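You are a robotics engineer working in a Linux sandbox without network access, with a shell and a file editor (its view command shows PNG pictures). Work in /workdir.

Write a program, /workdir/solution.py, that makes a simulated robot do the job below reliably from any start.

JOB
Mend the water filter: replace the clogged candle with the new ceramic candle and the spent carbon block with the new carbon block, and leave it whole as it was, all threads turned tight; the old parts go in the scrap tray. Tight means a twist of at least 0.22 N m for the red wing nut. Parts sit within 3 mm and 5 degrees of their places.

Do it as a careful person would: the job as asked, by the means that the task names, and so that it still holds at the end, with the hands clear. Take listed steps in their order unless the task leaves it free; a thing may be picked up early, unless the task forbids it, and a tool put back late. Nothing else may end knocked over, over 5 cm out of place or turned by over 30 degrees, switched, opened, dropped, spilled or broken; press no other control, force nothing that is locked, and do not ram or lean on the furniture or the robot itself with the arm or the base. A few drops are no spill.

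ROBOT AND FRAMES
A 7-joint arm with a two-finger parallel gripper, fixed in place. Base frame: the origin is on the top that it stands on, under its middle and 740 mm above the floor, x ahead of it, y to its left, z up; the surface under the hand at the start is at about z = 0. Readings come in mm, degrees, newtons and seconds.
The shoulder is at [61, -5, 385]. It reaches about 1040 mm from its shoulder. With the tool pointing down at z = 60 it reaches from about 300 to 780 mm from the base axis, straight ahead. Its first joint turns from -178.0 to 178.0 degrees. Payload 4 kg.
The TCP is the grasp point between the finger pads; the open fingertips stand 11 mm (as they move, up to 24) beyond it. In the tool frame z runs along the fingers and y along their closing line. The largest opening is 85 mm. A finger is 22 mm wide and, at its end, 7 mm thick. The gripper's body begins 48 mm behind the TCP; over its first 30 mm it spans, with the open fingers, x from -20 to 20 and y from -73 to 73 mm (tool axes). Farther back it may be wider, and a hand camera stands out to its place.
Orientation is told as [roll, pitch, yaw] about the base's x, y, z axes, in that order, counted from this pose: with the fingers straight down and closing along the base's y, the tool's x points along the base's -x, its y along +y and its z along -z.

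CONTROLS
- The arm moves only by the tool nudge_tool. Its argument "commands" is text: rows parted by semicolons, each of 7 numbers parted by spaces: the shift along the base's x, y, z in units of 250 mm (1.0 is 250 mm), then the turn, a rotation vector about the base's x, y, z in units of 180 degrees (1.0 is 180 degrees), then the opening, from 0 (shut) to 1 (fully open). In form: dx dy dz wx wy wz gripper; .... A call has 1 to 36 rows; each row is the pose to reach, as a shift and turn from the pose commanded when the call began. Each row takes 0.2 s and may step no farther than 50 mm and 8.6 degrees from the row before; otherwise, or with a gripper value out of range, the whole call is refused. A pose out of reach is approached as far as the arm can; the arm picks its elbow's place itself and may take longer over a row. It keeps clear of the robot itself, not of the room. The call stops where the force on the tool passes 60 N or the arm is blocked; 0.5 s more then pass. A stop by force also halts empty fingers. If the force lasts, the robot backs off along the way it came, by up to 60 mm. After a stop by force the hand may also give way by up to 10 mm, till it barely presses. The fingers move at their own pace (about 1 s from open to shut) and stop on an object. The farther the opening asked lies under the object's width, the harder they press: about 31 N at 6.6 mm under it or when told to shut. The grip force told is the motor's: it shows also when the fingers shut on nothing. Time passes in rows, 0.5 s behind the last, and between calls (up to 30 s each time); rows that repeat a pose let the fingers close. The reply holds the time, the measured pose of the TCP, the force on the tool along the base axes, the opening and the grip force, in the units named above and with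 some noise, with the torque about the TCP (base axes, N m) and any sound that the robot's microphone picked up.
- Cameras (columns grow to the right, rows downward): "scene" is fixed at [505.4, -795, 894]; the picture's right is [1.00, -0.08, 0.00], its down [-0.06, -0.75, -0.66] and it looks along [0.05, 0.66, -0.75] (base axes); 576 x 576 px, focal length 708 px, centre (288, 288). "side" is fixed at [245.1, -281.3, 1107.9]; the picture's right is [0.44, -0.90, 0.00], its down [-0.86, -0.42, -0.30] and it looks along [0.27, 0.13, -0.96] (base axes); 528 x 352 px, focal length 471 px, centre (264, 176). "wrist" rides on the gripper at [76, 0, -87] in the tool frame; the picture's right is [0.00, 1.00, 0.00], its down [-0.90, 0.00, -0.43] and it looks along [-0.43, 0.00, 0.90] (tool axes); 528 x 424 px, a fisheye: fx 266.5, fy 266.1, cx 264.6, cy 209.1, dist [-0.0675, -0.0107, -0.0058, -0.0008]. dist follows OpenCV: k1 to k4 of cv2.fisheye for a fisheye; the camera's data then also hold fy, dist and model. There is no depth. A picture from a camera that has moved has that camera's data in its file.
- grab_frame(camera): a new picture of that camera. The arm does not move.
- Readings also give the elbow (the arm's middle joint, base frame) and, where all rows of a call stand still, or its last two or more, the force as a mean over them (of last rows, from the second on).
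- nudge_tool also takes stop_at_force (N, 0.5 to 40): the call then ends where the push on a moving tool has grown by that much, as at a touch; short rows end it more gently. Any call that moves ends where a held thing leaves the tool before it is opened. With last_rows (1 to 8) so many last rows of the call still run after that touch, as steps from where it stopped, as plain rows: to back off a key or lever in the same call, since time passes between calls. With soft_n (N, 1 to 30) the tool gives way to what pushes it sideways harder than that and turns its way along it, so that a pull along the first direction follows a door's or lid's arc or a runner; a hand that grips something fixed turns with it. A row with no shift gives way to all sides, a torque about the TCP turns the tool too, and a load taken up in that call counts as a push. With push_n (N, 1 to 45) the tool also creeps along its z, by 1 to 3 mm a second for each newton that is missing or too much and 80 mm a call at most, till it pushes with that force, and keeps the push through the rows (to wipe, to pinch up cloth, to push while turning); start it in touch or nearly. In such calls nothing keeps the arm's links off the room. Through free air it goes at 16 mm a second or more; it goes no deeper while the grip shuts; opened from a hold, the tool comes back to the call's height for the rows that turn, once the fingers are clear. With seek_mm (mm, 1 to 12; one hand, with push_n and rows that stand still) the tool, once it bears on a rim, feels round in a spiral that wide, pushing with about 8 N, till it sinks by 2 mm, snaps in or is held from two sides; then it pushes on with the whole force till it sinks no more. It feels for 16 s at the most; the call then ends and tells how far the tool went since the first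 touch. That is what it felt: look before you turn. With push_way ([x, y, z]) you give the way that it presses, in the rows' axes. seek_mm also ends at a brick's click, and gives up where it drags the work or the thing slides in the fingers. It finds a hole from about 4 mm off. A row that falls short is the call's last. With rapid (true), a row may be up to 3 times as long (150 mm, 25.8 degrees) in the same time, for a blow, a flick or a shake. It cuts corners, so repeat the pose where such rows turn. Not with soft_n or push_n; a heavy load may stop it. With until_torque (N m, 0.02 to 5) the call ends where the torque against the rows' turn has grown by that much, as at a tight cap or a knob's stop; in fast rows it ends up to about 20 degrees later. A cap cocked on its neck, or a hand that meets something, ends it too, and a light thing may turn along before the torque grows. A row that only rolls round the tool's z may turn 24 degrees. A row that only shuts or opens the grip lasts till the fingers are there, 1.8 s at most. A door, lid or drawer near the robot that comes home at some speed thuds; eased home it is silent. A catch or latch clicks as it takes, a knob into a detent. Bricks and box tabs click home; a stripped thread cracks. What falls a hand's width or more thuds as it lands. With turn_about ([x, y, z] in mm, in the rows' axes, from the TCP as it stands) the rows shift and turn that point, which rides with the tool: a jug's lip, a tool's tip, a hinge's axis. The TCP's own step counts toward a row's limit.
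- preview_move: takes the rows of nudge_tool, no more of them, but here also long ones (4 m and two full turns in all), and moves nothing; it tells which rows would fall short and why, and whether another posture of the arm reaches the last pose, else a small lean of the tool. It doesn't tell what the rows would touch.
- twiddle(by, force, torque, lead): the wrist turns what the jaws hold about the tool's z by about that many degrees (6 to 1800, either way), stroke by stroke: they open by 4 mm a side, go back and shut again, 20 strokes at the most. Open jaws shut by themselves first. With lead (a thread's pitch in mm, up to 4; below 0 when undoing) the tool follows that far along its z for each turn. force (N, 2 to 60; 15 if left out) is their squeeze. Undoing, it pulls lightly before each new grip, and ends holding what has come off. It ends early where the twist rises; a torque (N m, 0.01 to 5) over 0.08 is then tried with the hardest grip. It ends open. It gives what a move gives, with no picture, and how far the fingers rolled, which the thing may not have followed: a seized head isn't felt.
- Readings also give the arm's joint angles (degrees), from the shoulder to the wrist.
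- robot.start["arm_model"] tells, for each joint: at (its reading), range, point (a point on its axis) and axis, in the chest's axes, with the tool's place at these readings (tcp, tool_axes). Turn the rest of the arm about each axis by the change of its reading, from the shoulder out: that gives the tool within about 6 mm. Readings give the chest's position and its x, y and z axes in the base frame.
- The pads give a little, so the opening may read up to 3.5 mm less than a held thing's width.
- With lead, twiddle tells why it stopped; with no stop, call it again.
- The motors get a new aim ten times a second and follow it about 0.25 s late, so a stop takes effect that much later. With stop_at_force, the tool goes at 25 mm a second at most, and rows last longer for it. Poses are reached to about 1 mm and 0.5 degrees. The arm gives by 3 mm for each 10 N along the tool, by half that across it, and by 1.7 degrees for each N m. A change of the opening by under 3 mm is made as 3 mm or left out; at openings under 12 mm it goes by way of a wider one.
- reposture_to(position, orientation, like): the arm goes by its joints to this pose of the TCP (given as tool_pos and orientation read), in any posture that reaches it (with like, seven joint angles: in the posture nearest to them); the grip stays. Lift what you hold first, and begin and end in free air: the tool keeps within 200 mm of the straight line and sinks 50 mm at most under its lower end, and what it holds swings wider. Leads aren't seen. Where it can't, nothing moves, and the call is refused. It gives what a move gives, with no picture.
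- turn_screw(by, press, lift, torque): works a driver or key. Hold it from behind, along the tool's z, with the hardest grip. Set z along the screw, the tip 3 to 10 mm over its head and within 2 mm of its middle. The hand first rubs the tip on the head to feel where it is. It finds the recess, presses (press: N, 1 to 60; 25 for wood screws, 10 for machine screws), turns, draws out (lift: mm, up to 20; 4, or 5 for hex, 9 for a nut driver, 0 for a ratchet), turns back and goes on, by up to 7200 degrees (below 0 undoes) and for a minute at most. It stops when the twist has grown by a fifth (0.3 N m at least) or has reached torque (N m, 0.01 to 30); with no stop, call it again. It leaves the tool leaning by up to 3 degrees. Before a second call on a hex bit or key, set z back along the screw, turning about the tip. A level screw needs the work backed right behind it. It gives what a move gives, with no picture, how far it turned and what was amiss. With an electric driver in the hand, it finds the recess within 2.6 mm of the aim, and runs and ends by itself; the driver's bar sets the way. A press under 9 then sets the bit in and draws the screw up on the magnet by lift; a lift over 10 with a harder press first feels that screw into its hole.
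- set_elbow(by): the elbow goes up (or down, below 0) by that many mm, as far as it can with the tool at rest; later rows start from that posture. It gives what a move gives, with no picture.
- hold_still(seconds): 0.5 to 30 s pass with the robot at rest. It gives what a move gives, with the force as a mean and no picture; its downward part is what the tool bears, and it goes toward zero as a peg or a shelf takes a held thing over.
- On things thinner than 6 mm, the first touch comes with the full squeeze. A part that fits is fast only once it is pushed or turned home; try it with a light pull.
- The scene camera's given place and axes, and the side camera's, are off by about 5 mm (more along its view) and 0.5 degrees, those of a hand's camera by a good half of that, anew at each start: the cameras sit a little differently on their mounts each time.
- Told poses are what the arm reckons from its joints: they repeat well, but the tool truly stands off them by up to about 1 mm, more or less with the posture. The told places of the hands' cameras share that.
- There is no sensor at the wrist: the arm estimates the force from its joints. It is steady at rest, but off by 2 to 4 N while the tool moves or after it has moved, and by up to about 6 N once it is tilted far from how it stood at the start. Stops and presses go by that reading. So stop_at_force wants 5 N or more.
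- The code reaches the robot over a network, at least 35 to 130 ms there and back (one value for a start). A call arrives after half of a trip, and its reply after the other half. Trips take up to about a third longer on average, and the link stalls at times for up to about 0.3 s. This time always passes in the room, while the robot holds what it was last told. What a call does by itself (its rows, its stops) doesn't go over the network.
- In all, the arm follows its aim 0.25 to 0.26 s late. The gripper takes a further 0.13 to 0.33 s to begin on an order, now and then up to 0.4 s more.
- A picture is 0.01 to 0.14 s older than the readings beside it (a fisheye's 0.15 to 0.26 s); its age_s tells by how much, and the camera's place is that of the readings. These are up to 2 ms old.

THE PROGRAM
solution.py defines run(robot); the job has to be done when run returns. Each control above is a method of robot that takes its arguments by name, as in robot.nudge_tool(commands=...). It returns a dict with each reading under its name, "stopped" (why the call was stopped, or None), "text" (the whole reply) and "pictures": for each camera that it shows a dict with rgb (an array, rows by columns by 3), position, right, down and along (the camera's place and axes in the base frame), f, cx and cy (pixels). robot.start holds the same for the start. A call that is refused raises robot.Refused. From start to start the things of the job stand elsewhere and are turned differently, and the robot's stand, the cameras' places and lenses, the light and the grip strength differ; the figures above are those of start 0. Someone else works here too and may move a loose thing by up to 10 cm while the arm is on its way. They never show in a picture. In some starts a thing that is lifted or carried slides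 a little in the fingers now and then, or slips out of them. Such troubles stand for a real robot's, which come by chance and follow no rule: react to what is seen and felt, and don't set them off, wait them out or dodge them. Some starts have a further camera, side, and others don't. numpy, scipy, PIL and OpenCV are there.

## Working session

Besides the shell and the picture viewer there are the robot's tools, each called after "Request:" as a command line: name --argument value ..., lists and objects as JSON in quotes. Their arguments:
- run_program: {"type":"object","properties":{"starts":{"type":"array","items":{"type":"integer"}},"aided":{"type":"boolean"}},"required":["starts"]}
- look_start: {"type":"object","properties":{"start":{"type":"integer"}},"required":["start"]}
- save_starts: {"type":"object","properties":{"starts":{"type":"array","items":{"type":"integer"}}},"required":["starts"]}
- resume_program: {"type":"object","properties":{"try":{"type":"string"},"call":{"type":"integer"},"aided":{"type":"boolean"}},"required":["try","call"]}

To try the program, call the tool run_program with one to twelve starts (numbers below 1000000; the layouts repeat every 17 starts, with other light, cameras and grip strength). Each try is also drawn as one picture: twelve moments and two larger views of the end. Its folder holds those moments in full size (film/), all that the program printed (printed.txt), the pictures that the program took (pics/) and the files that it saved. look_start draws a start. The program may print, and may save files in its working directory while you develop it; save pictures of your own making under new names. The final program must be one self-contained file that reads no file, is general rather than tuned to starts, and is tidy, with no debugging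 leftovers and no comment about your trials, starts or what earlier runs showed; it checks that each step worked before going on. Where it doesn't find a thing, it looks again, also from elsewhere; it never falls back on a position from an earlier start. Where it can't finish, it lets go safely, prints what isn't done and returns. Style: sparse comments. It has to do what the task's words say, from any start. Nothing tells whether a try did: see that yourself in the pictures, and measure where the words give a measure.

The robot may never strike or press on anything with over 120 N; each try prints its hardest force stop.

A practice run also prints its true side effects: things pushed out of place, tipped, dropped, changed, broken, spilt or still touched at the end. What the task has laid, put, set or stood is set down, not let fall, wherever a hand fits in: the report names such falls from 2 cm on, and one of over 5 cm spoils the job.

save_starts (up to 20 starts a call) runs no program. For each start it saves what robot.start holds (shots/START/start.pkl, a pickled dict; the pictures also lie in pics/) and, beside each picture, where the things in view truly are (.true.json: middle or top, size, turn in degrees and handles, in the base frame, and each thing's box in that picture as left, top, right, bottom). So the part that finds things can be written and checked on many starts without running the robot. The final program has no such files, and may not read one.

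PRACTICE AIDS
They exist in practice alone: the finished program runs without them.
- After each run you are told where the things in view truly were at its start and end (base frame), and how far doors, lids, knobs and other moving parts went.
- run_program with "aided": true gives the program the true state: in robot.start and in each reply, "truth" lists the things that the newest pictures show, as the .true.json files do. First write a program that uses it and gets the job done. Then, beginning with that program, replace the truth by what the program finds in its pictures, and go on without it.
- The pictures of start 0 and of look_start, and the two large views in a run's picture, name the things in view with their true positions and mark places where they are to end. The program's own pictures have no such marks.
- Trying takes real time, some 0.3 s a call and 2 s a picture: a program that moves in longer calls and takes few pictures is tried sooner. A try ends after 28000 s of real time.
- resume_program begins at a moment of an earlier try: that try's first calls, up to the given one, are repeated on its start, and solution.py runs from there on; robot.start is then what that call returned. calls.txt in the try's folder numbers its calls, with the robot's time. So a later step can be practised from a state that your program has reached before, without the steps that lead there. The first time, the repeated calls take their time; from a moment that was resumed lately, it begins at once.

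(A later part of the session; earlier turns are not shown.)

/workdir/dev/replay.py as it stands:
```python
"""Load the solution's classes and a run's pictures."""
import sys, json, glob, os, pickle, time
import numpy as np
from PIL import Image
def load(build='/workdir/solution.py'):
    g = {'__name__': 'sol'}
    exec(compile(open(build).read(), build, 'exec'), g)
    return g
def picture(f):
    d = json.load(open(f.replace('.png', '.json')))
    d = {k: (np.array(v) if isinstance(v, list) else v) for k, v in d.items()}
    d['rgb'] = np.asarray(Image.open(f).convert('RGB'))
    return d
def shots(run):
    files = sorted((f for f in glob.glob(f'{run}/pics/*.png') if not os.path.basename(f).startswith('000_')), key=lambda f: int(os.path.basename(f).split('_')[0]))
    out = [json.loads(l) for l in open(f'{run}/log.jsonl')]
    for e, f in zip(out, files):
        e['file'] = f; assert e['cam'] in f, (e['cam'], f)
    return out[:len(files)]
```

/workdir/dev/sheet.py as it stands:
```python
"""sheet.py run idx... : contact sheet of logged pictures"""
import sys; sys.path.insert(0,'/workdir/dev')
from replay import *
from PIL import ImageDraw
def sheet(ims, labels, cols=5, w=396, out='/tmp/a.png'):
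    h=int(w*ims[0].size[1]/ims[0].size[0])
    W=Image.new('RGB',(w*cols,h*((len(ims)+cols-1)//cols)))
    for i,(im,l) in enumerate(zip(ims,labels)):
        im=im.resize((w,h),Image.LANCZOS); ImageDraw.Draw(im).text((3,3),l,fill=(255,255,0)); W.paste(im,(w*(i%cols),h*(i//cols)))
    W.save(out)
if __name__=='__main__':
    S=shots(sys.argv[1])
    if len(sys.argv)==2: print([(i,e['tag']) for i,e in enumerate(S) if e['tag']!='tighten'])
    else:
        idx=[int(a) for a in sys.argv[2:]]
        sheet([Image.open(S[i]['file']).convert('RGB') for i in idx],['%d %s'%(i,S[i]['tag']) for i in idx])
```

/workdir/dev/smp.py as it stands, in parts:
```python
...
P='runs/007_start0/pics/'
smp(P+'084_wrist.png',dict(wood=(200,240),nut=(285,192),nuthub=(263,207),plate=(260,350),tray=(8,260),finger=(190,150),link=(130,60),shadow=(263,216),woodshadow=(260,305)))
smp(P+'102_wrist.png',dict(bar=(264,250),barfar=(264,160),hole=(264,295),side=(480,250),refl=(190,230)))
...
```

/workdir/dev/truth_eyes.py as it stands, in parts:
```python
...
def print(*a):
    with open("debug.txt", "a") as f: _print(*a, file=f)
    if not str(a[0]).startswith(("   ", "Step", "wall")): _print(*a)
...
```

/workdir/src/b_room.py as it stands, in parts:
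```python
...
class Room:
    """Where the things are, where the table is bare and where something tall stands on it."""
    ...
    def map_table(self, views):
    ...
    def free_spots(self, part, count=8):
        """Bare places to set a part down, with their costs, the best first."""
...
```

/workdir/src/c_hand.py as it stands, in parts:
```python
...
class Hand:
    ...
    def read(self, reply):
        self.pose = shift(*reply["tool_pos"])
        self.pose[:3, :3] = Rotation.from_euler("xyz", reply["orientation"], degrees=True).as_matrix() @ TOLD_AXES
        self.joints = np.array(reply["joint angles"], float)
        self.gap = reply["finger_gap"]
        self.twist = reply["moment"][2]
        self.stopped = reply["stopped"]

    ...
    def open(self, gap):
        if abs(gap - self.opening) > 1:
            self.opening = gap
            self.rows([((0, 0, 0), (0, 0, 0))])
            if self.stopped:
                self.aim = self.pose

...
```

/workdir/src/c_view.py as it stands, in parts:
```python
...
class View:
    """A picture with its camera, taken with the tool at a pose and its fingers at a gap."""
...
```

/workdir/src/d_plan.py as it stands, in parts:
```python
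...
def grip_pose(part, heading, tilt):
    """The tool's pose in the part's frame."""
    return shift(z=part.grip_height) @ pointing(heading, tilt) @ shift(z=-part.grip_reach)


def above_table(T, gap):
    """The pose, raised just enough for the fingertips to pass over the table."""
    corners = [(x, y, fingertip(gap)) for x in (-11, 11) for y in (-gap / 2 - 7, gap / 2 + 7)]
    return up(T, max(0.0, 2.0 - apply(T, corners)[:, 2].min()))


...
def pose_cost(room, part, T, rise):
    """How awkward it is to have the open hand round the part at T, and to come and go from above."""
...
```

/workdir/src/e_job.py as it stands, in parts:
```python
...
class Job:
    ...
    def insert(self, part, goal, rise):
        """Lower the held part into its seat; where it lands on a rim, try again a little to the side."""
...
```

Request:
run_program --starts '[205,211,215,60,216,217,218,219,220,221,222,223]' --aided true

```text
start 205: the program ran to its end; ended at 901 s after 610 calls; force stops 0; side effects: none; picture: runs/026_start205/film.png
truly, at the start (base frame, mm): filter base middle [347.0, -154.0, 94.0], turned -35.0 degrees; new ceramic candle middle [224.0, 13.0, 55.0], turned 37.0 degrees; filter bell middle [290.0, -121.0, 98.0], turned -35.0 degrees; new carbon block middle [238.0, 229.0, 54.0], turned 27.0 degrees; filter bell middle [383.0, -187.0, 98.0], turned -35.0 degrees; clamp bar middle [337.0, -154.0, 163.0], turned -35.0 degrees; red wing nut middle [337.0, -154.0, 178.0], turned -35.0 degrees; clogged candle middle [290.0, -121.0, 85.0], turned -35.0 degrees; spent carbon block middle [383.0, -187.0, 84.0], turned -35.0 degrees; twin scrap top [615.0, -304.0, 4.0], turned -45.0 degrees
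truly, at the end (base frame, mm): filter base middle [347.0, -154.0, 94.0], turned -36.0 degrees; new ceramic candle middle [290.0, -121.0, 85.0], turned 106.0 degrees; filter bell middle [290.0, -121.0, 98.0], turned -35.0 degrees; new carbon block middle [382.0, -187.0, 84.0], turned -84.0 degrees; filter bell middle [383.0, -188.0, 97.0], turned -36.0 degrees; clamp bar middle [337.0, -154.0, 163.0], turned -35.0 degrees; red wing nut middle [337.0, -154.0, 178.0], turned -101.0 degrees; clogged candle middle [649.0, -336.0, 59.0], turned -45.0 degrees; spent carbon block middle [585.0, -272.0, 58.0], turned -60.0 degrees; twin scrap top [615.0, -304.0, 4.0], turned -45.0 degrees; scrap tray middle [615.0, -304.0, 18.0], turned -45.0 degrees
[610] The filter is mended.
sim 901 s, real 1058 s

start 211: the program ran to its end; ended at 979 s after 639 calls; force stops 0; side effects: none; picture: runs/026_start211/film.png
truly, at the start (base frame, mm): filter base middle [289.0, -276.0, 94.0], turned -16.0 degrees; new ceramic candle middle [190.0, -108.0, 20.0], turned -91.0 degrees; filter bell middle [224.0, -264.0, 98.0], turned -16.0 degrees; new carbon block middle [454.0, -105.0, 54.0], turned 19.0 degrees; filter bell middle [333.0, -296.0, 98.0], turned -16.0 degrees; clamp bar middle [279.0, -280.0, 163.0], turned -16.0 degrees; red wing nut middle [279.0, -280.0, 178.0], turned -16.0 degrees; clogged candle middle [224.0, -264.0, 85.0], turned -16.0 degrees; spent carbon block middle [333.0, -296.0, 84.0], turned -16.0 degrees; twin scrap top [615.0, -375.0, 4.0], turned -45.0 degrees
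truly, at the end (base frame, mm): filter base middle [289.0, -276.0, 94.0], turned -16.0 degrees; new ceramic candle middle [224.0, -264.0, 85.0], turned -28.0 degrees; filter bell middle [224.0, -264.0, 98.0], turned -17.0 degrees; new carbon block middle [334.0, -296.0, 84.0], turned -133.0 degrees; filter bell middle [334.0, -296.0, 97.0], turned -16.0 degrees; clamp bar middle [279.0, -280.0, 163.0], turned -16.0 degrees; red wing nut middle [279.0, -280.0, 178.0], turned -74.0 degrees; clogged candle middle [584.0, -342.0, 59.0], turned 0.0 degrees; spent carbon block middle [648.0, -406.0, 58.0], turned 60.0 degrees; twin scrap top [615.0, -375.0, 4.0], turned -45.0 degrees; scrap tray middle [615.0, -375.0, 18.0], turned -45.0 degrees
[639] The filter is mended.
sim 979 s, real 1116 s

start 215: the program ran to its end; ended at 943 s after 623 calls; force stops 0; side effects: none; picture: runs/026_start215/film.png
truly, at the start (base frame, mm): filter base middle [495.0, -221.0, 94.0], turned -59.0 degrees; new ceramic candle middle [413.0, 46.0, 55.0], turned 103.0 degrees; filter bell middle [456.0, -167.0, 98.0], turned -59.0 degrees; new carbon block middle [509.0, 41.0, 54.0], turned 30.0 degrees; filter bell middle [514.0, -265.0, 98.0], turned -59.0 degrees; clamp bar middle [485.0, -216.0, 163.0], turned -59.0 degrees; red wing nut middle [485.0, -216.0, 178.0], turned -59.0 degrees; clogged candle middle [456.0, -167.0, 85.0], turned -59.0 degrees; spent carbon block middle [514.0, -265.0, 84.0], turned -59.0 degrees; twin scrap top [721.0, -410.0, 4.0], turned -45.0 degrees
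truly, at the end (base frame, mm): filter base middle [495.0, -221.0, 94.0], turned -59.0 degrees; new ceramic candle middle [456.0, -167.0, 85.0], turned 73.0 degrees; filter bell middle [456.0, -168.0, 98.0], turned -59.0 degrees; new carbon block middle [514.0, -266.0, 84.0], turned 105.0 degrees; filter bell middle [514.0, -266.0, 97.0], turned -60.0 degrees; clamp bar middle [485.0, -217.0, 163.0], turned -60.0 degrees; red wing nut middle [485.0, -216.0, 178.0], turned -119.0 degrees; clogged candle middle [680.0, -367.0, 59.0], turned -60.0 degrees; spent carbon block middle [732.0, -420.0, 58.0], turned 60.0 degrees; twin scrap top [721.0, -410.0, 4.0], turned -45.0 degrees; scrap tray middle [721.0, -410.0, 18.0], turned -45.0 degrees
[623] The filter is mended.
sim 943 s, real 1096 s

start 60: the program ran to its end; ended at 607 s after 345 calls; force stops 0; side effects: none; picture: runs/026_start60/film.png
truly, at the start (base frame, mm): filter base middle [602.0, -131.0, 94.0], turned -42.0 degrees; new ceramic candle middle [464.0, 34.0, 55.0], turned -78.0 degrees; filter bell middle [550.0, -91.0, 98.0], turned -42.0 degrees; new carbon block middle [269.0, 73.0, 54.0], turned -68.0 degrees; filter bell middle [634.0, -168.0, 98.0], turned -42.0 degrees; clamp bar middle [592.0, -130.0, 163.0], turned -42.0 degrees; red wing nut middle [592.0, -130.0, 178.0], turned -42.0 degrees; clogged candle middle [550.0, -91.0, 85.0], turned -42.0 degrees; spent carbon block middle [634.0, -168.0, 84.0], turned -42.0 degrees; twin scrap top [757.0, -375.0, 4.0], turned -45.0 degrees; leaflet middle [559.0, 317.0, 133.0], turned -41.0 degrees
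truly, at the end (base frame, mm): filter base middle [602.0, -131.0, 94.0], turned -42.0 degrees; new ceramic candle middle [549.0, -91.0, 85.0], turned -90.0 degrees; filter bell middle [381.0, -160.0, 68.0], turned -57.0 degrees; new carbon block middle [624.0, 13.0, 20.0], turned -101.0 degrees; filter bell middle [720.0, -19.0, 68.0], turned -35.0 degrees; clamp bar middle [521.0, -380.0, 6.0], turned -60.0 degrees; red wing nut middle [461.0, -260.0, 9.0], turned -37.0 degrees; clogged candle middle [726.0, -343.0, 59.0], turned -60.0 degrees; spent carbon block middle [749.0, -404.0, 58.0], turned 60.0 degrees; twin scrap top [757.0, -375.0, 4.0], turned -45.0 degrees; leaflet middle [559.0, 317.0, 133.0], turned -41.0 degrees
[345] Stopped: the new carbon block cannot be reached. Not done: fit the new carbon block; put back the candle's bell; put back the carbon block's bell; put back the clamp bar; put back the wing nut; tighten the wing nut; check the result.
sim 607 s, real 686 s

start 216: the program ran to its end; ended at 924 s after 591 calls; force stops 0; side effects: none; picture: runs/026_start216/film.png
truly, at the start (base frame, mm): filter base middle [447.0, -164.0, 94.0], turned -41.0 degrees; new ceramic candle middle [248.0, 8.0, 55.0], turned 77.0 degrees; filter bell middle [393.0, -126.0, 98.0], turned -41.0 degrees; new carbon block middle [210.0, 106.0, 54.0], turned -139.0 degrees; filter bell middle [480.0, -201.0, 98.0], turned -41.0 degrees; clamp bar middle [436.0, -163.0, 163.0], turned -41.0 degrees; red wing nut middle [436.0, -163.0, 178.0], turned -41.0 degrees; clogged candle middle [393.0, -126.0, 85.0], turned -41.0 degrees; spent carbon block middle [480.0, -201.0, 84.0], turned -41.0 degrees; twin scrap top [651.0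, -410.0, 4.0], turned -45.0 degrees; leaflet middle [482.0, 196.0, 133.0], turned -44.0 degrees
truly, at the end (base frame, mm): filter base middle [447.0, -164.0, 94.0], turned -41.0 degrees; new ceramic candle middle [393.0, -126.0, 85.0], turned 171.0 degrees; filter bell middle [394.0, -126.0, 98.0], turned -41.0 degrees; new carbon block middle [479.0, -201.0, 84.0], turned -135.0 degrees; filter bell middle [479.0, -201.0, 98.0], turned -41.0 degrees; clamp bar middle [436.0, -163.0, 163.0], turned -41.0 degrees; red wing nut middle [436.0, -163.0, 178.0], turned -95.0 degrees; clogged candle middle [619.0, -378.0, 59.0], turned -60.0 degrees; spent carbon block middle [683.0, -441.0, 58.0], turned 60.0 degrees; twin scrap top [651.0, -410.0, 4.0], turned -45.0 degrees; scrap tray middle [651.0, -410.0, 18.0], turned -45.0 degrees
[591] The filter is mended.
sim 923 s, real 1024 s

start 217: the program ran to its end; ended at 948 s after 630 calls; force stops 0; side effects: none; picture: runs/026_start217/film.png
truly, at the start (base frame, mm): filter base middle [432.0, -96.0, 94.0], turned -22.0 degrees; new ceramic candle middle [154.0, 56.0, 55.0], turned 129.0 degrees; filter bell middle [369.0, -77.0, 98.0], turned -22.0 degrees; new carbon block middle [306.0, 103.0, 54.0], turned -123.0 degrees; filter bell middle [475.0, -120.0, 98.0], turned -22.0 degrees; clamp bar middle [422.0, -98.0, 163.0], turned -22.0 degrees; red wing nut middle [422.0, -98.0, 178.0], turned -22.0 degrees; clogged candle middle [369.0, -77.0, 85.0], turned -22.0 degrees; spent carbon block middle [475.0, -120.0, 84.0], turned -22.0 degrees; twin scrap top [615.0, -375.0, 4.0], turned -45.0 degrees
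truly, at the end (base frame, mm): filter base middle [432.0, -96.0, 94.0], turned -22.0 degrees; new ceramic candle middle [368.0, -77.0, 85.0], turned 136.0 degrees; filter bell middle [369.0, -77.0, 98.0], turned -22.0 degrees; new carbon block middle [475.0, -119.0, 84.0], turned -70.0 degrees; filter bell middle [474.0, -120.0, 97.0], turned -22.0 degrees; clamp bar middle [421.0, -98.0, 163.0], turned -22.0 degrees; red wing nut middle [422.0, -98.0, 178.0], turned -78.0 degrees; clogged candle middle [584.0, -343.0, 59.0], turned -60.0 degrees; spent carbon block middle [648.0, -405.0, 58.0], turned 45.0 degrees; twin scrap top [615.0, -375.0, 4.0], turned -45.0 degrees; scrap tray middle [615.0, -375.0, 18.0], turned -45.0 degrees
[630] The filter is mended.
sim 948 s, real 1096 s

start 218: the program ran to its end; ended at 980 s after 660 calls; force stops 0; side effects: none; picture: runs/026_start218/film.png
truly, at the start (base frame, mm): filter base middle [434.0, -183.0, 94.0], turned -50.0 degrees; new ceramic candle middle [446.0, 30.0, 55.0], turned -74.0 degrees; filter bell middle [387.0, -137.0, 98.0], turned -50.0 degrees; new carbon block middle [258.0, -66.0, 54.0], turned 41.0 degrees; filter bell middle [460.0, -224.0, 98.0], turned -50.0 degrees; clamp bar middle [424.0, -181.0, 163.0], turned -50.0 degrees; red wing nut middle [424.0, -181.0, 178.0], turned -50.0 degrees; clogged candle middle [387.0, -137.0, 85.0], turned -50.0 degrees; spent carbon block middle [460.0, -224.0, 84.0], turned -50.0 degrees; twin scrap top [686.0, -375.0, 4.0], turned -45.0 degrees
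truly, at the end (base frame, mm): filter base middle [434.0, -183.0, 94.0], turned -50.0 degrees; new ceramic candle middle [387.0, -137.0, 85.0], turned -95.0 degrees; filter bell middle [386.0, -137.0, 98.0], turned -50.0 degrees; new carbon block middle [460.0, -225.0, 84.0], turned 36.0 degrees; filter bell middle [460.0, -225.0, 97.0], turned -50.0 degrees; clamp bar middle [424.0, -181.0, 163.0], turned -50.0 degrees; red wing nut middle [424.0, -181.0, 178.0], turned -118.0 degrees; clogged candle middle [655.0, -343.0, 59.0], turned -60.0 degrees; spent carbon block middle [719.0, -406.0, 58.0], turned 60.0 degrees; twin scrap top [686.0, -375.0, 4.0], turned -45.0 degrees; scrap tray middle [686.0, -375.0, 18.0], turned -45.0 degrees
[660] The filter is mended.
sim 980 s, real 1092 s

start 219: the program ran to its end; ended at 952 s after 620 calls; force stops 0; side effects: none; picture: runs/026_start219/film.png
truly, at the start (base frame, mm): filter base middle [136.0, -313.0, 94.0], turned -91.0 degrees; new ceramic candle middle [252.0, -144.0, 55.0], turned -149.0 degrees; filter bell middle [131.0, -247.0, 98.0], turned -91.0 degrees; new carbon block middle [319.0, -489.0, 54.0], turned 159.0 degrees; filter bell middle [129.0, -361.0, 98.0], turned -91.0 degrees; clamp bar middle [130.0, -304.0, 163.0], turned -91.0 degrees; red wing nut middle [130.0, -304.0, 178.0], turned -91.0 degrees; clogged candle middle [131.0, -247.0, 85.0], turned -91.0 degrees; spent carbon block middle [129.0, -361.0, 84.0], turned -91.0 degrees; twin scrap top [220.0, -650.0, 4.0], turned -90.0 degrees; scrap tray middle [220.0, -650.0, 18.0], turned -90.0 degrees
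truly, at the end (base frame, mm): filter base middle [136.0, -313.0, 94.0], turned -91.0 degrees; new ceramic candle middle [131.0, -246.0, 85.0], turned -180.0 degrees; filter bell middle [131.0, -247.0, 98.0], turned -94.0 degrees; new carbon block middle [129.0, -361.0, 84.0], turned 173.0 degrees; filter bell middle [129.0, -361.0, 97.0], turned -90.0 degrees; clamp bar middle [130.0, -304.0, 163.0], turned -91.0 degrees; red wing nut middle [130.0, -304.0, 178.0], turned -149.0 degrees; clogged candle middle [221.0, -604.0, 59.0], turned -104.0 degrees; spent carbon block middle [222.0, -695.0, 58.0], turned 0.0 degrees; twin scrap top [220.0, -650.0, 4.0], turned -90.0 degrees; scrap tray middle [220.0, -650.0, 18.0], turned -90.0 degrees
[620] The filter is mended.
sim 952 s, real 1081 s

start 220: the program ran to its end; ended at 1011 s after 660 calls; force stops 0; side effects: none; picture: runs/026_start220/film.png
truly, at the start (base frame, mm): filter base middle [359.0, 366.0, 94.0], turned 105.0 degrees; new ceramic candle middle [135.0, 294.0, 55.0], turned 173.0 degrees; filter bell middle [382.0, 304.0, 98.0], turned 105.0 degrees; new carbon block middle [249.0, 132.0, 54.0], turned -55.0 degrees; filter bell middle [352.0, 414.0, 98.0], turned 105.0 degrees; clamp bar middle [367.0, 359.0, 163.0], turned 105.0 degrees; red wing nut middle [367.0, 359.0, 178.0], turned 105.0 degrees; clogged candle middle [382.0, 304.0, 85.0], turned 105.0 degrees; spent carbon block middle [352.0, 414.0, 84.0], turned 105.0 degrees; twin scrap top [516.0, 615.0, 4.0], turned 45.0 degrees
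truly, at the end (base frame, mm): filter base middle [359.0, 366.0, 94.0], turned 105.0 degrees; new ceramic candle middle [382.0, 304.0, 85.0], turned 173.0 degrees; filter bell middle [382.0, 305.0, 98.0], turned 105.0 degrees; new carbon block middle [352.0, 415.0, 84.0], turned 65.0 degrees; filter bell middle [352.0, 415.0, 97.0], turned 108.0 degrees; clamp bar middle [367.0, 360.0, 163.0], turned 105.0 degrees; red wing nut middle [367.0, 359.0, 178.0], turned 28.0 degrees; clogged candle middle [473.0, 574.0, 59.0], turned 89.0 degrees; spent carbon block middle [547.0, 648.0, 58.0], turned -162.0 degrees; twin scrap top [516.0, 615.0, 4.0], turned 45.0 degrees; scrap tray middle [516.0, 615.0, 18.0], turned 45.0 degrees
[659] The filter is mended.
sim 1011 s, real 1191 s

start 221: the program ran to its end; ended at 997 s after 647 calls; force stops 0; side effects: none; picture: runs/026_start221/film.png
truly, at the start (base frame, mm): filter base middle [614.0, -102.0, 94.0], turned -56.0 degrees; new ceramic candle middle [274.0, -116.0, 55.0], turned 129.0 degrees; filter bell middle [572.0, -51.0, 98.0], turned -56.0 degrees; new carbon block middle [454.0, 81.0, 54.0], turned 12.0 degrees; filter bell middle [636.0, -145.0, 98.0], turned -56.0 degrees; clamp bar middle [604.0, -98.0, 163.0], turned -56.0 degrees; red wing nut middle [604.0, -98.0, 178.0], turned -56.0 degrees; clogged candle middle [572.0, -51.0, 85.0], turned -56.0 degrees; spent carbon block middle [636.0, -145.0, 84.0], turned -56.0 degrees; twin scrap top [757.0, -375.0, 4.0], turned -45.0 degrees; leaflet middle [535.0, 298.0, 133.0], turned -48.0 degrees
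truly, at the end (base frame, mm): filter base middle [614.0, -102.0, 94.0], turned -56.0 degrees; new ceramic candle middle [572.0, -51.0, 85.0], turned -123.0 degrees; filter bell middle [572.0, -51.0, 98.0], turned -55.0 degrees; new carbon block middle [635.0, -145.0, 84.0], turned 31.0 degrees; filter bell middle [636.0, -145.0, 97.0], turned -56.0 degrees; clamp bar middle [604.0, -98.0, 163.0], turned -56.0 degrees; red wing nut middle [604.0, -98.0, 178.0], turned -121.0 degrees; clogged candle middle [726.0, -342.0, 59.0], turned -75.0 degrees; spent carbon block middle [748.0, -404.0, 58.0], turned 60.0 degrees; twin scrap top [757.0, -375.0, 4.0], turned -45.0 degrees; scrap tray middle [757.0, -375.0, 18.0], turned -45.0 degrees
[646] The filter is mended.
sim 997 s, real 1144 s

start 222: the program ran to its end; ended at 901 s after 597 calls; force stops 0; side effects: none; picture: runs/026_start222/film.png
truly, at the start (base frame, mm): filter base middle [347.0, -154.0, 94.0], turned -35.0 degrees; new ceramic candle middle [224.0, 13.0, 55.0], turned 37.0 degrees; filter bell middle [290.0, -121.0, 98.0], turned -35.0 degrees; new carbon block middle [238.0, 229.0, 54.0], turned 27.0 degrees; filter bell middle [383.0, -187.0, 98.0], turned -35.0 degrees; clamp bar middle [337.0, -154.0, 163.0], turned -35.0 degrees; red wing nut middle [337.0, -154.0, 178.0], turned -35.0 degrees; clogged candle middle [290.0, -121.0, 85.0], turned -35.0 degrees; spent carbon block middle [383.0, -187.0, 84.0], turned -35.0 degrees; twin scrap top [615.0, -304.0, 4.0], turned -45.0 degrees
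truly, at the end (base frame, mm): filter base middle [347.0, -154.0, 94.0], turned -36.0 degrees; new ceramic candle middle [290.0, -121.0, 85.0], turned 106.0 degrees; filter bell middle [290.0, -121.0, 98.0], turned -35.0 degrees; new carbon block middle [383.0, -187.0, 84.0], turned -88.0 degrees; filter bell middle [382.0, -187.0, 97.0], turned -35.0 degrees; clamp bar middle [337.0, -154.0, 163.0], turned -36.0 degrees; red wing nut middle [337.0, -154.0, 178.0], turned -91.0 degrees; clogged candle middle [647.0, -336.0, 59.0], turned -45.0 degrees; spent carbon block middle [584.0, -272.0, 58.0], turned -63.0 degrees; twin scrap top [615.0, -304.0, 4.0], turned -45.0 degrees; scrap tray middle [615.0, -304.0, 18.0], turned -45.0 degrees
[597] The filter is mended.
sim 900 s, real 1053 s

start 223: the program ran to its end; ended at 991 s after 635 calls; force stops 0; side effects: none; picture: runs/026_start223/film.png
truly, at the start (base frame, mm): filter base middle [452.0, -273.0, 94.0], turned -27.0 degrees; new ceramic candle middle [294.0, -97.0, 55.0], turned 134.0 degrees; filter bell middle [391.0, -248.0, 98.0], turned -27.0 degrees; new carbon block middle [630.0, -166.0, 54.0], turned 167.0 degrees; filter bell middle [493.0, -301.0, 98.0], turned -27.0 degrees; clamp bar middle [442.0, -274.0, 163.0], turned -27.0 degrees; red wing nut middle [442.0, -274.0, 178.0], turned -27.0 degrees; clogged candle middle [391.0, -248.0, 85.0], turned -27.0 degrees; spent carbon block middle [493.0, -301.0, 84.0], turned -27.0 degrees; twin scrap top [721.0, -410.0, 4.0], turned -45.0 degrees; leaflet middle [434.0, 199.0, 133.0], turned -33.0 degrees
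truly, at the end (base frame, mm): filter base middle [452.0, -273.0, 94.0], turned -27.0 degrees; new ceramic candle middle [391.0, -248.0, 85.0], turned 2.0 degrees; filter bell middle [391.0, -248.0, 98.0], turned -19.0 degrees; new carbon block middle [493.0, -300.0, 84.0], turned 20.0 degrees; filter bell middle [493.0, -300.0, 97.0], turned -27.0 degrees; clamp bar middle [442.0, -274.0, 163.0], turned -27.0 degrees; red wing nut middle [442.0, -274.0, 178.0], turned -89.0 degrees; clogged candle middle [680.0, -368.0, 59.0], turned -15.0 degrees; spent carbon block middle [733.0, -420.0, 58.0], turned 90.0 degrees; twin scrap top [721.0, -410.0, 4.0], turned -45.0 degrees; scrap tray middle [721.0, -410.0, 18.0], turned -45.0 degrees
[635] The filter is mended.
sim 990 s, real 1139 s
```

```bash
cd /workdir; grep -H "Setback\|!!" runs/026_*/debug.txt | cut -c1-140; awk '$1>=295' runs/026_start60/debug.txt | cut -c1-190 | head -40; ls runs/025_start211; head -3 runs/025_start211/calls.txt; cat runs/025_start211/printed.txt; ls runs/025_start211/pics | grep png | sed 's/_wrist.png//' | tr '\n' ' '; cat runs/025_start211/pics/527_wrist.json
```

```text
runs/026_start219/debug.txt: 112  238  Setback: the wing nut slipped out.
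runs/026_start223/debug.txt: 163  312  Setback: the candle's bell slipped out.
runs/026_start60/debug.txt: 202  366  Setback: the carbon block's bell hangs too loosely.
runs/026_start60/debug.txt: 330  561    !! ['heard: thud', 'stopped: the held thing left the tool; the commanded pose is now the measured on
runs/026_start60/debug.txt: 330  561  Setback: the new carbon block slipped out.
 299  511    confirm spent carbon block True 0.49 shift [0.4, -0.2] err [-1.4, -0.9, -0.5] tilt 0/0
 304  516    check_load 0.00 [632.6, -169.0, 74.8] err [-1.4, -1.0, 0.3] tilt 0/0 grip [29.6, 0.1, 81.0]
 310  528      confirm scrap tray True 0.57 shift [0.5, 0.8] err 1.3
 310  528    check_load scrap tray 0.98 [756.5, -373.8, 0.0] err 1.3 [747.3, -404.1, 58.7] err [0.3, -0.2, -0.8] tilt 0/0 grip [29.6, 0.1, 81.0]
 312  533    feel stop 5.8 above aim
 316  537      confirm scrap tray True 0.52 shift [0.0, -0.3] err 1.1
 316  537      confirm spent carbon block True 0.65 shift [-0.2, 1.3] err [-1.2, 0.6, -0.5] tilt 0/0
 316  537    check spent carbon block 1.03 [747.8, -403.4, 4.0] err [-1.2, 0.6, -0.5] tilt 0/0
 316  537  -> False
 316  537  carry spent carbon block tray
 316  537  -> True
 316  537  carry new carbon block filter
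 316  537    plan new carbon block filter ([268.6, 72.4, 86.0],[632.6, -168.9, 30.0],filter)
 320  547      confirm new carbon block True 0.67 shift [0.3, 0.0] err [-0.1, -0.6, -0.5] tilt 0/0
 320  547    check new carbon block 0.33 [268.9, 72.4, 0.0] err [-0.1, -0.6, -0.5] tilt 0/0
 324  552    confirm new carbon block True 0.64 shift [-0.8, -0.2] err [-0.9, -0.8, -0.5] tilt 0/0
 329  558    check_load 0.00 [267.7, 72.0, 55.2] err [-1.3, -1.0, -0.3] tilt 0/0 grip [28.7, -0.3, 81.3]
 330  561    !! ['heard: thud', 'stopped: the held thing left the tool; the commanded pose is now the measured one']
 330  561  Setback: the new carbon block slipped out.
 330  561  get_clear
 332  564  find new carbon block
 338  583    guesses new carbon block 2 [569.9, 23.1, 20.4]90 [488.0, 41.0, 20.4]90 [569.5, -66.7, 20.4]90
 338  583    examine new carbon block [569.9, 23.1, 20.4]
 344  605    -> (0.62,[570.7, 23.0, 20.4]) [533.3, 16.3, 152.6] err [-107.5, 0.3, 183.3] tilt 90/19
 344  605  -> None [570.7, 23.0, 20.4] err [-0.9, -0.7, 0.4] tilt 90/90
 344  605  carry new carbon block filter
 344  605  get_clear
 345  607  Stopped: the new carbon block cannot be reached. Not done: fit the new carbon block; put back the candle's bell; put back the carbon block's bell; put back the clamp bar; put back
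calls.txt
film
film.png
pics
printed.txt
solution.py
1 3.8 s nudge_tool
2 10.2 s reposture_to
3 11.3 s hold_still
Setback: the wing nut slipped out.
Setback: the clamp bar slipped out.
Stopped: the wing nut is not to be found. Not done: put back the wing nut; tighten the wing nut; check the result.
000_scene.png 000_side.png 000 005 010 014 017_scene.png 019_side.png 023 027 031 035 039 043 049 053 058 063 067 073 080 088 094 173 180 184 187 193 197 201 208 211 215 219 224 229 234 240 245 250 254 260 268 273 278 282 286 292 298 305 312 316 320 325 332 336 341 346 353 361 367 372 378 381 387 392 397 402 408 416 421 426 430 436 444 450 455 460 465 473 480 485 490 494 502 509 513 517 522 527 532 537 542 548 553 558 563 568 574 579 582 586 589 593 597 601 605 609 611_scene.png 613_side.png 616 621 625 629 631_scene.png 633_side.png 637 {"position": [351.4, -301.7, 289.9], "right": [-0.2746, -0.9616, -0.0019], "down": [-0.8678, 0.2469, 0.4313], "along": [-0.4143, 0.1201, -0.9022], "f": 266.5, "cx": 264.6, "cy": 209.1, "fy": 266.1, "dist": [-0.0675, -0.0107, -0.0058, -0.0008], "model": "fisheye", "age_s": 0.195}
```

```bash
cd /workdir; python3 - <<'E'
import sys,glob,os,json; sys.path.insert(0,'dev')
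from sheet import *
def pics(run,ns,box=None):
    ims=[Image.open(f'runs/{run}/pics/{n:03d}_wrist.png').convert('RGB') for n in ns]
    return [im.crop(box) if box else im for im in ims]
ns=[509,513,517,522,527,532,537,542,548,553,558,563,568,574,579,582,586,589,593,616]
sheet(pics('025_start211',ns,(184,130,344,320)),list(map(str,ns)),10,198)
for n in ns: print(n,json.load(open(f'runs/025_start211/pics/{n:03d}_wrist.json'))['position'])
E
sed -n '455,545p' runs/025_start211/calls.txt | awk '{printf "%s:%s:%s ",$1,$2,substr($4,1,4)}'
```

```text
509 [623.5, -256.5, 167.8]
513 [620.4, -255.1, 113.2]
517 [621.0, -255.1, 168.4]
522 [352.5, -302.0, 310.5]
527 [351.4, -301.7, 289.9]
532 [353.0, -302.1, 289.0]
537 [355.3, -296.3, 288.7]
542 [354.1, -296.3, 288.2]
548 [353.4, -297.2, 287.6]
553 [354.1, -298.5, 288.2]
558 [354.9, -297.8, 287.0]
563 [357.4, -297.1, 286.7]
568 [356.8, -295.7, 286.5]
574 [355.7, -295.5, 287.0]
579 [354.5, -294.5, 340.8]
582 [245.8, -304.0, 417.0]
586 [312.8, -253.4, 416.6]
589 [311.3, -308.4, 442.1]
593 [295.2, -307.3, 441.9]
616 [306.3, -313.5, 442.0]
455:737.4:hold 456:738.5:hold 457:738.6:grab 458:740.1:nudg 459:742.8:repo 460:744.8:repo 461:745.9:hold 462:747.0:hold 463:747.0:grab 464:747.9:nudg 465:750.3:nudg 466:751.4:hold 467:751.4:grab 468:753.1:nudg 469:754.7:nudg 470:755.8:hold 471:755.8:grab 472:758.8:repo 473:760.8:repo 474:761.9:hold 475:763.0:hold 476:763.0:grab 477:764.2:nudg 478:765.0:nudg 479:766.5:nudg 480:767.6:hold 481:767.7:grab 482:768.7:nudg 483:769.5:nudg 484:770.7:nudg 485:771.8:hold 486:771.9:grab 487:772.9:nudg 488:773.7:nudg 489:774.9:nudg 490:776.0:hold 491:776.0:grab 492:777.1:nudg 493:777.9:nudg 494:779.0:nudg 495:780.0:hold 496:780.1:grab 497:781.2:nudg 498:782.0:nudg 499:783.1:nudg 500:784.2:hold 501:784.2:grab 502:785.3:nudg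 503:786.1:nudg 504:787.2:nudg 505:788.2:hold 506:788.3:grab 507:789.4:nudg 508:790.1:nudg 509:791.3:nudg 510:792.4:hold 511:792.4:grab 512:793.5:nudg 513:794.3:nudg 514:795.5:nudg 515:796.5:hold 516:796.6:grab 517:797.7:nudg 518:798.5:nudg 519:799.7:nudg 520:800.8:hold 521:800.8:grab 522:801.9:nudg 523:802.7:nudg 524:803.9:nudg 525:805.0:hold 526:806.0:hold 527:806.1:grab 528:807.8:nudg 529:809.1:nudg 530:810.2:hold 531:811.3:hold 532:811.3:grab 533:819.5:repo 534:820.6:hold 535:820.6:grab 536:831.4:repo 537:832.4:hold 538:832.5:grab 539:840.5:repo 540:841.5:hold 541:841.6:grab 542:842.7:repo 543:843.8:hold 544:844.8:hold 545:844.9:grab 
```

View /tmp/a.png

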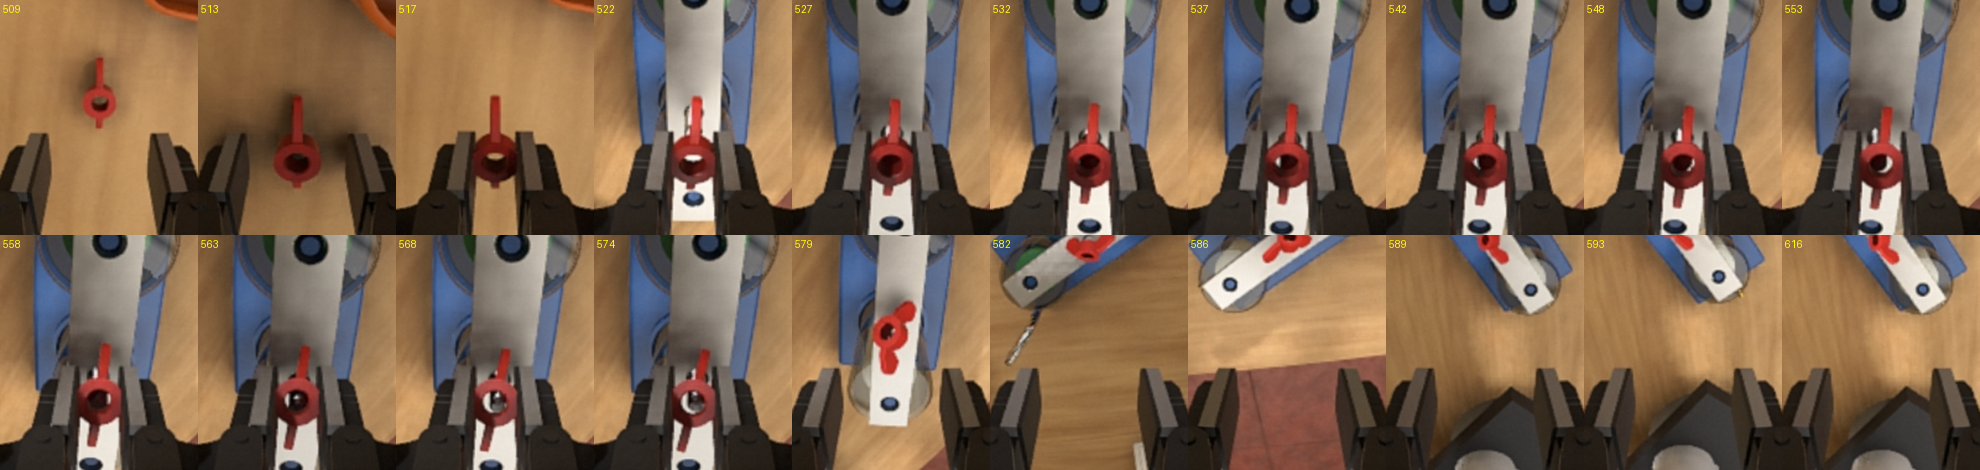

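```bash
cd /workdir; python3 - <<'E'
import sys,glob,os,json; sys.path.insert(0,'dev')
from sheet import *
r='025_start215'
F=sorted(glob.glob(f'runs/{r}/pics/*wrist.png'),key=lambda f:int(os.path.basename(f).split('_')[0]))
F=[f for f in F if 395<int(os.path.basename(f).split('_')[0])<640]
P=[json.load(open(f.replace('.png','.json')))['position'] for f in F]
print([(os.path.basename(f)[:3],round(p[2])) for f,p in zip(F,P)])
F=F[2:14]+F[-20:-2]
sheet([Image.open(f).convert('RGB').crop((134,0,394,380)) for f in F],[os.path.basename(f)[:3] for f in F],10,198)
E
cat > dev/t_plan.py <<'E'
"""t_plan.py run : replay the last plan"""
import sys; sys.path.insert(0,'/workdir/dev')
from replay import *
exec(''.join(open('/workdir/src/'+f).read() for f in ('a_geometry.py','b_room.py','c_view.py','c_hand.py','d_plan.py','d_eyes.py','e_job.py')))
def view_of(e,mount=np.eye(4)):
    return View(picture(e['file']),np.array(e['pose']),e['gap'],mount if e['cam']=='wrist' else np.eye(4))
def room_at(S,i):
    room=Room(); first=next(e for e in S if e['tag'].startswith('check'))
    names={t.name:t for t in [room.base,room.tray]+room.parts}
    for k,v in first['room'].items():
        if k in names: names[k].pose=np.array(v)
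    room.map_table([view_of(e,np.array(first['mount'])) for e in S[:5] if e['tag']==''])
    for k,v in S[i]['room'].items():
        if k in names: names[k].pose=np.array(v)
    return room,names
if __name__=='__main__':
    S=shots(sys.argv[1]); room,names=room_at(S,-1); part=names['new carbon block']; print(part.pose.round(2))
    spots=room.free_spots(part); print([(round(c),T[:2,3].tolist()) for c,T in spots])
    for tilt in (45,-45,57,-57,70,-70,90,-90):
        out=[]
        for h in part.headings:
            w=part.pose@grip_pose(part,h,tilt); T=above_table(w,part.width)
            c=pose_cost(room,part,T,55)
            if c<np.inf: out.append((h,round(c),round(T[2,3]-w[2,3],1)))
        print(tilt,out)
E
python3 dev/t_plan.py runs/026_start60
```

```text
[('399', 248), ('404', 348), ('412', 278), ('418', 155), ('423', 99), ('428', 154), ('432', 300), ('437', 265), ('443', 264), ('449', 264), ('456', 264), ('462', 264), ('468', 264), ('475', 264), ('481', 264), ('487', 264), ('494', 264), ('500', 264), ('506', 264), ('512', 264), ('518', 263), ('524', 263), ('530', 263), ('537', 263), ('542', 303), ('547', 154), ('556', 417), ('560', 416), ('563', 263), ('568', 155), ('573', 100), ('578', 155), ('583', 301), ('592', 311), ('597', 168), ('601', 113), ('606', 168), ('611', 314), ('619', 344), ('624', 329)]
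[[ 0.0000e+00  2.0000e-01  9.8000e-01  5.6986e+02]
 [-0.0000e+00  9.8000e-01 -2.0000e-01  2.3110e+01]
 [-1.0000e+00  0.0000e+00  0.0000e+00  2.0350e+01]
 [ 0.0000e+00  0.0000e+00  0.0000e+00  1.0000e+00]]
[(21, [420.0, 80.0]), (39, [360.0, 140.0]), (39, [380.0, 20.0]), (41, [480.0, 40.0]), (46, [620.0, 0.0]), (52, [420.0, -40.0]), (54, [300.0, 180.0]), (56, [580.0, -300.0])]
45 []
-45 []
57 []
-57 []
70 []
-70 []
90 []
-90 []
```

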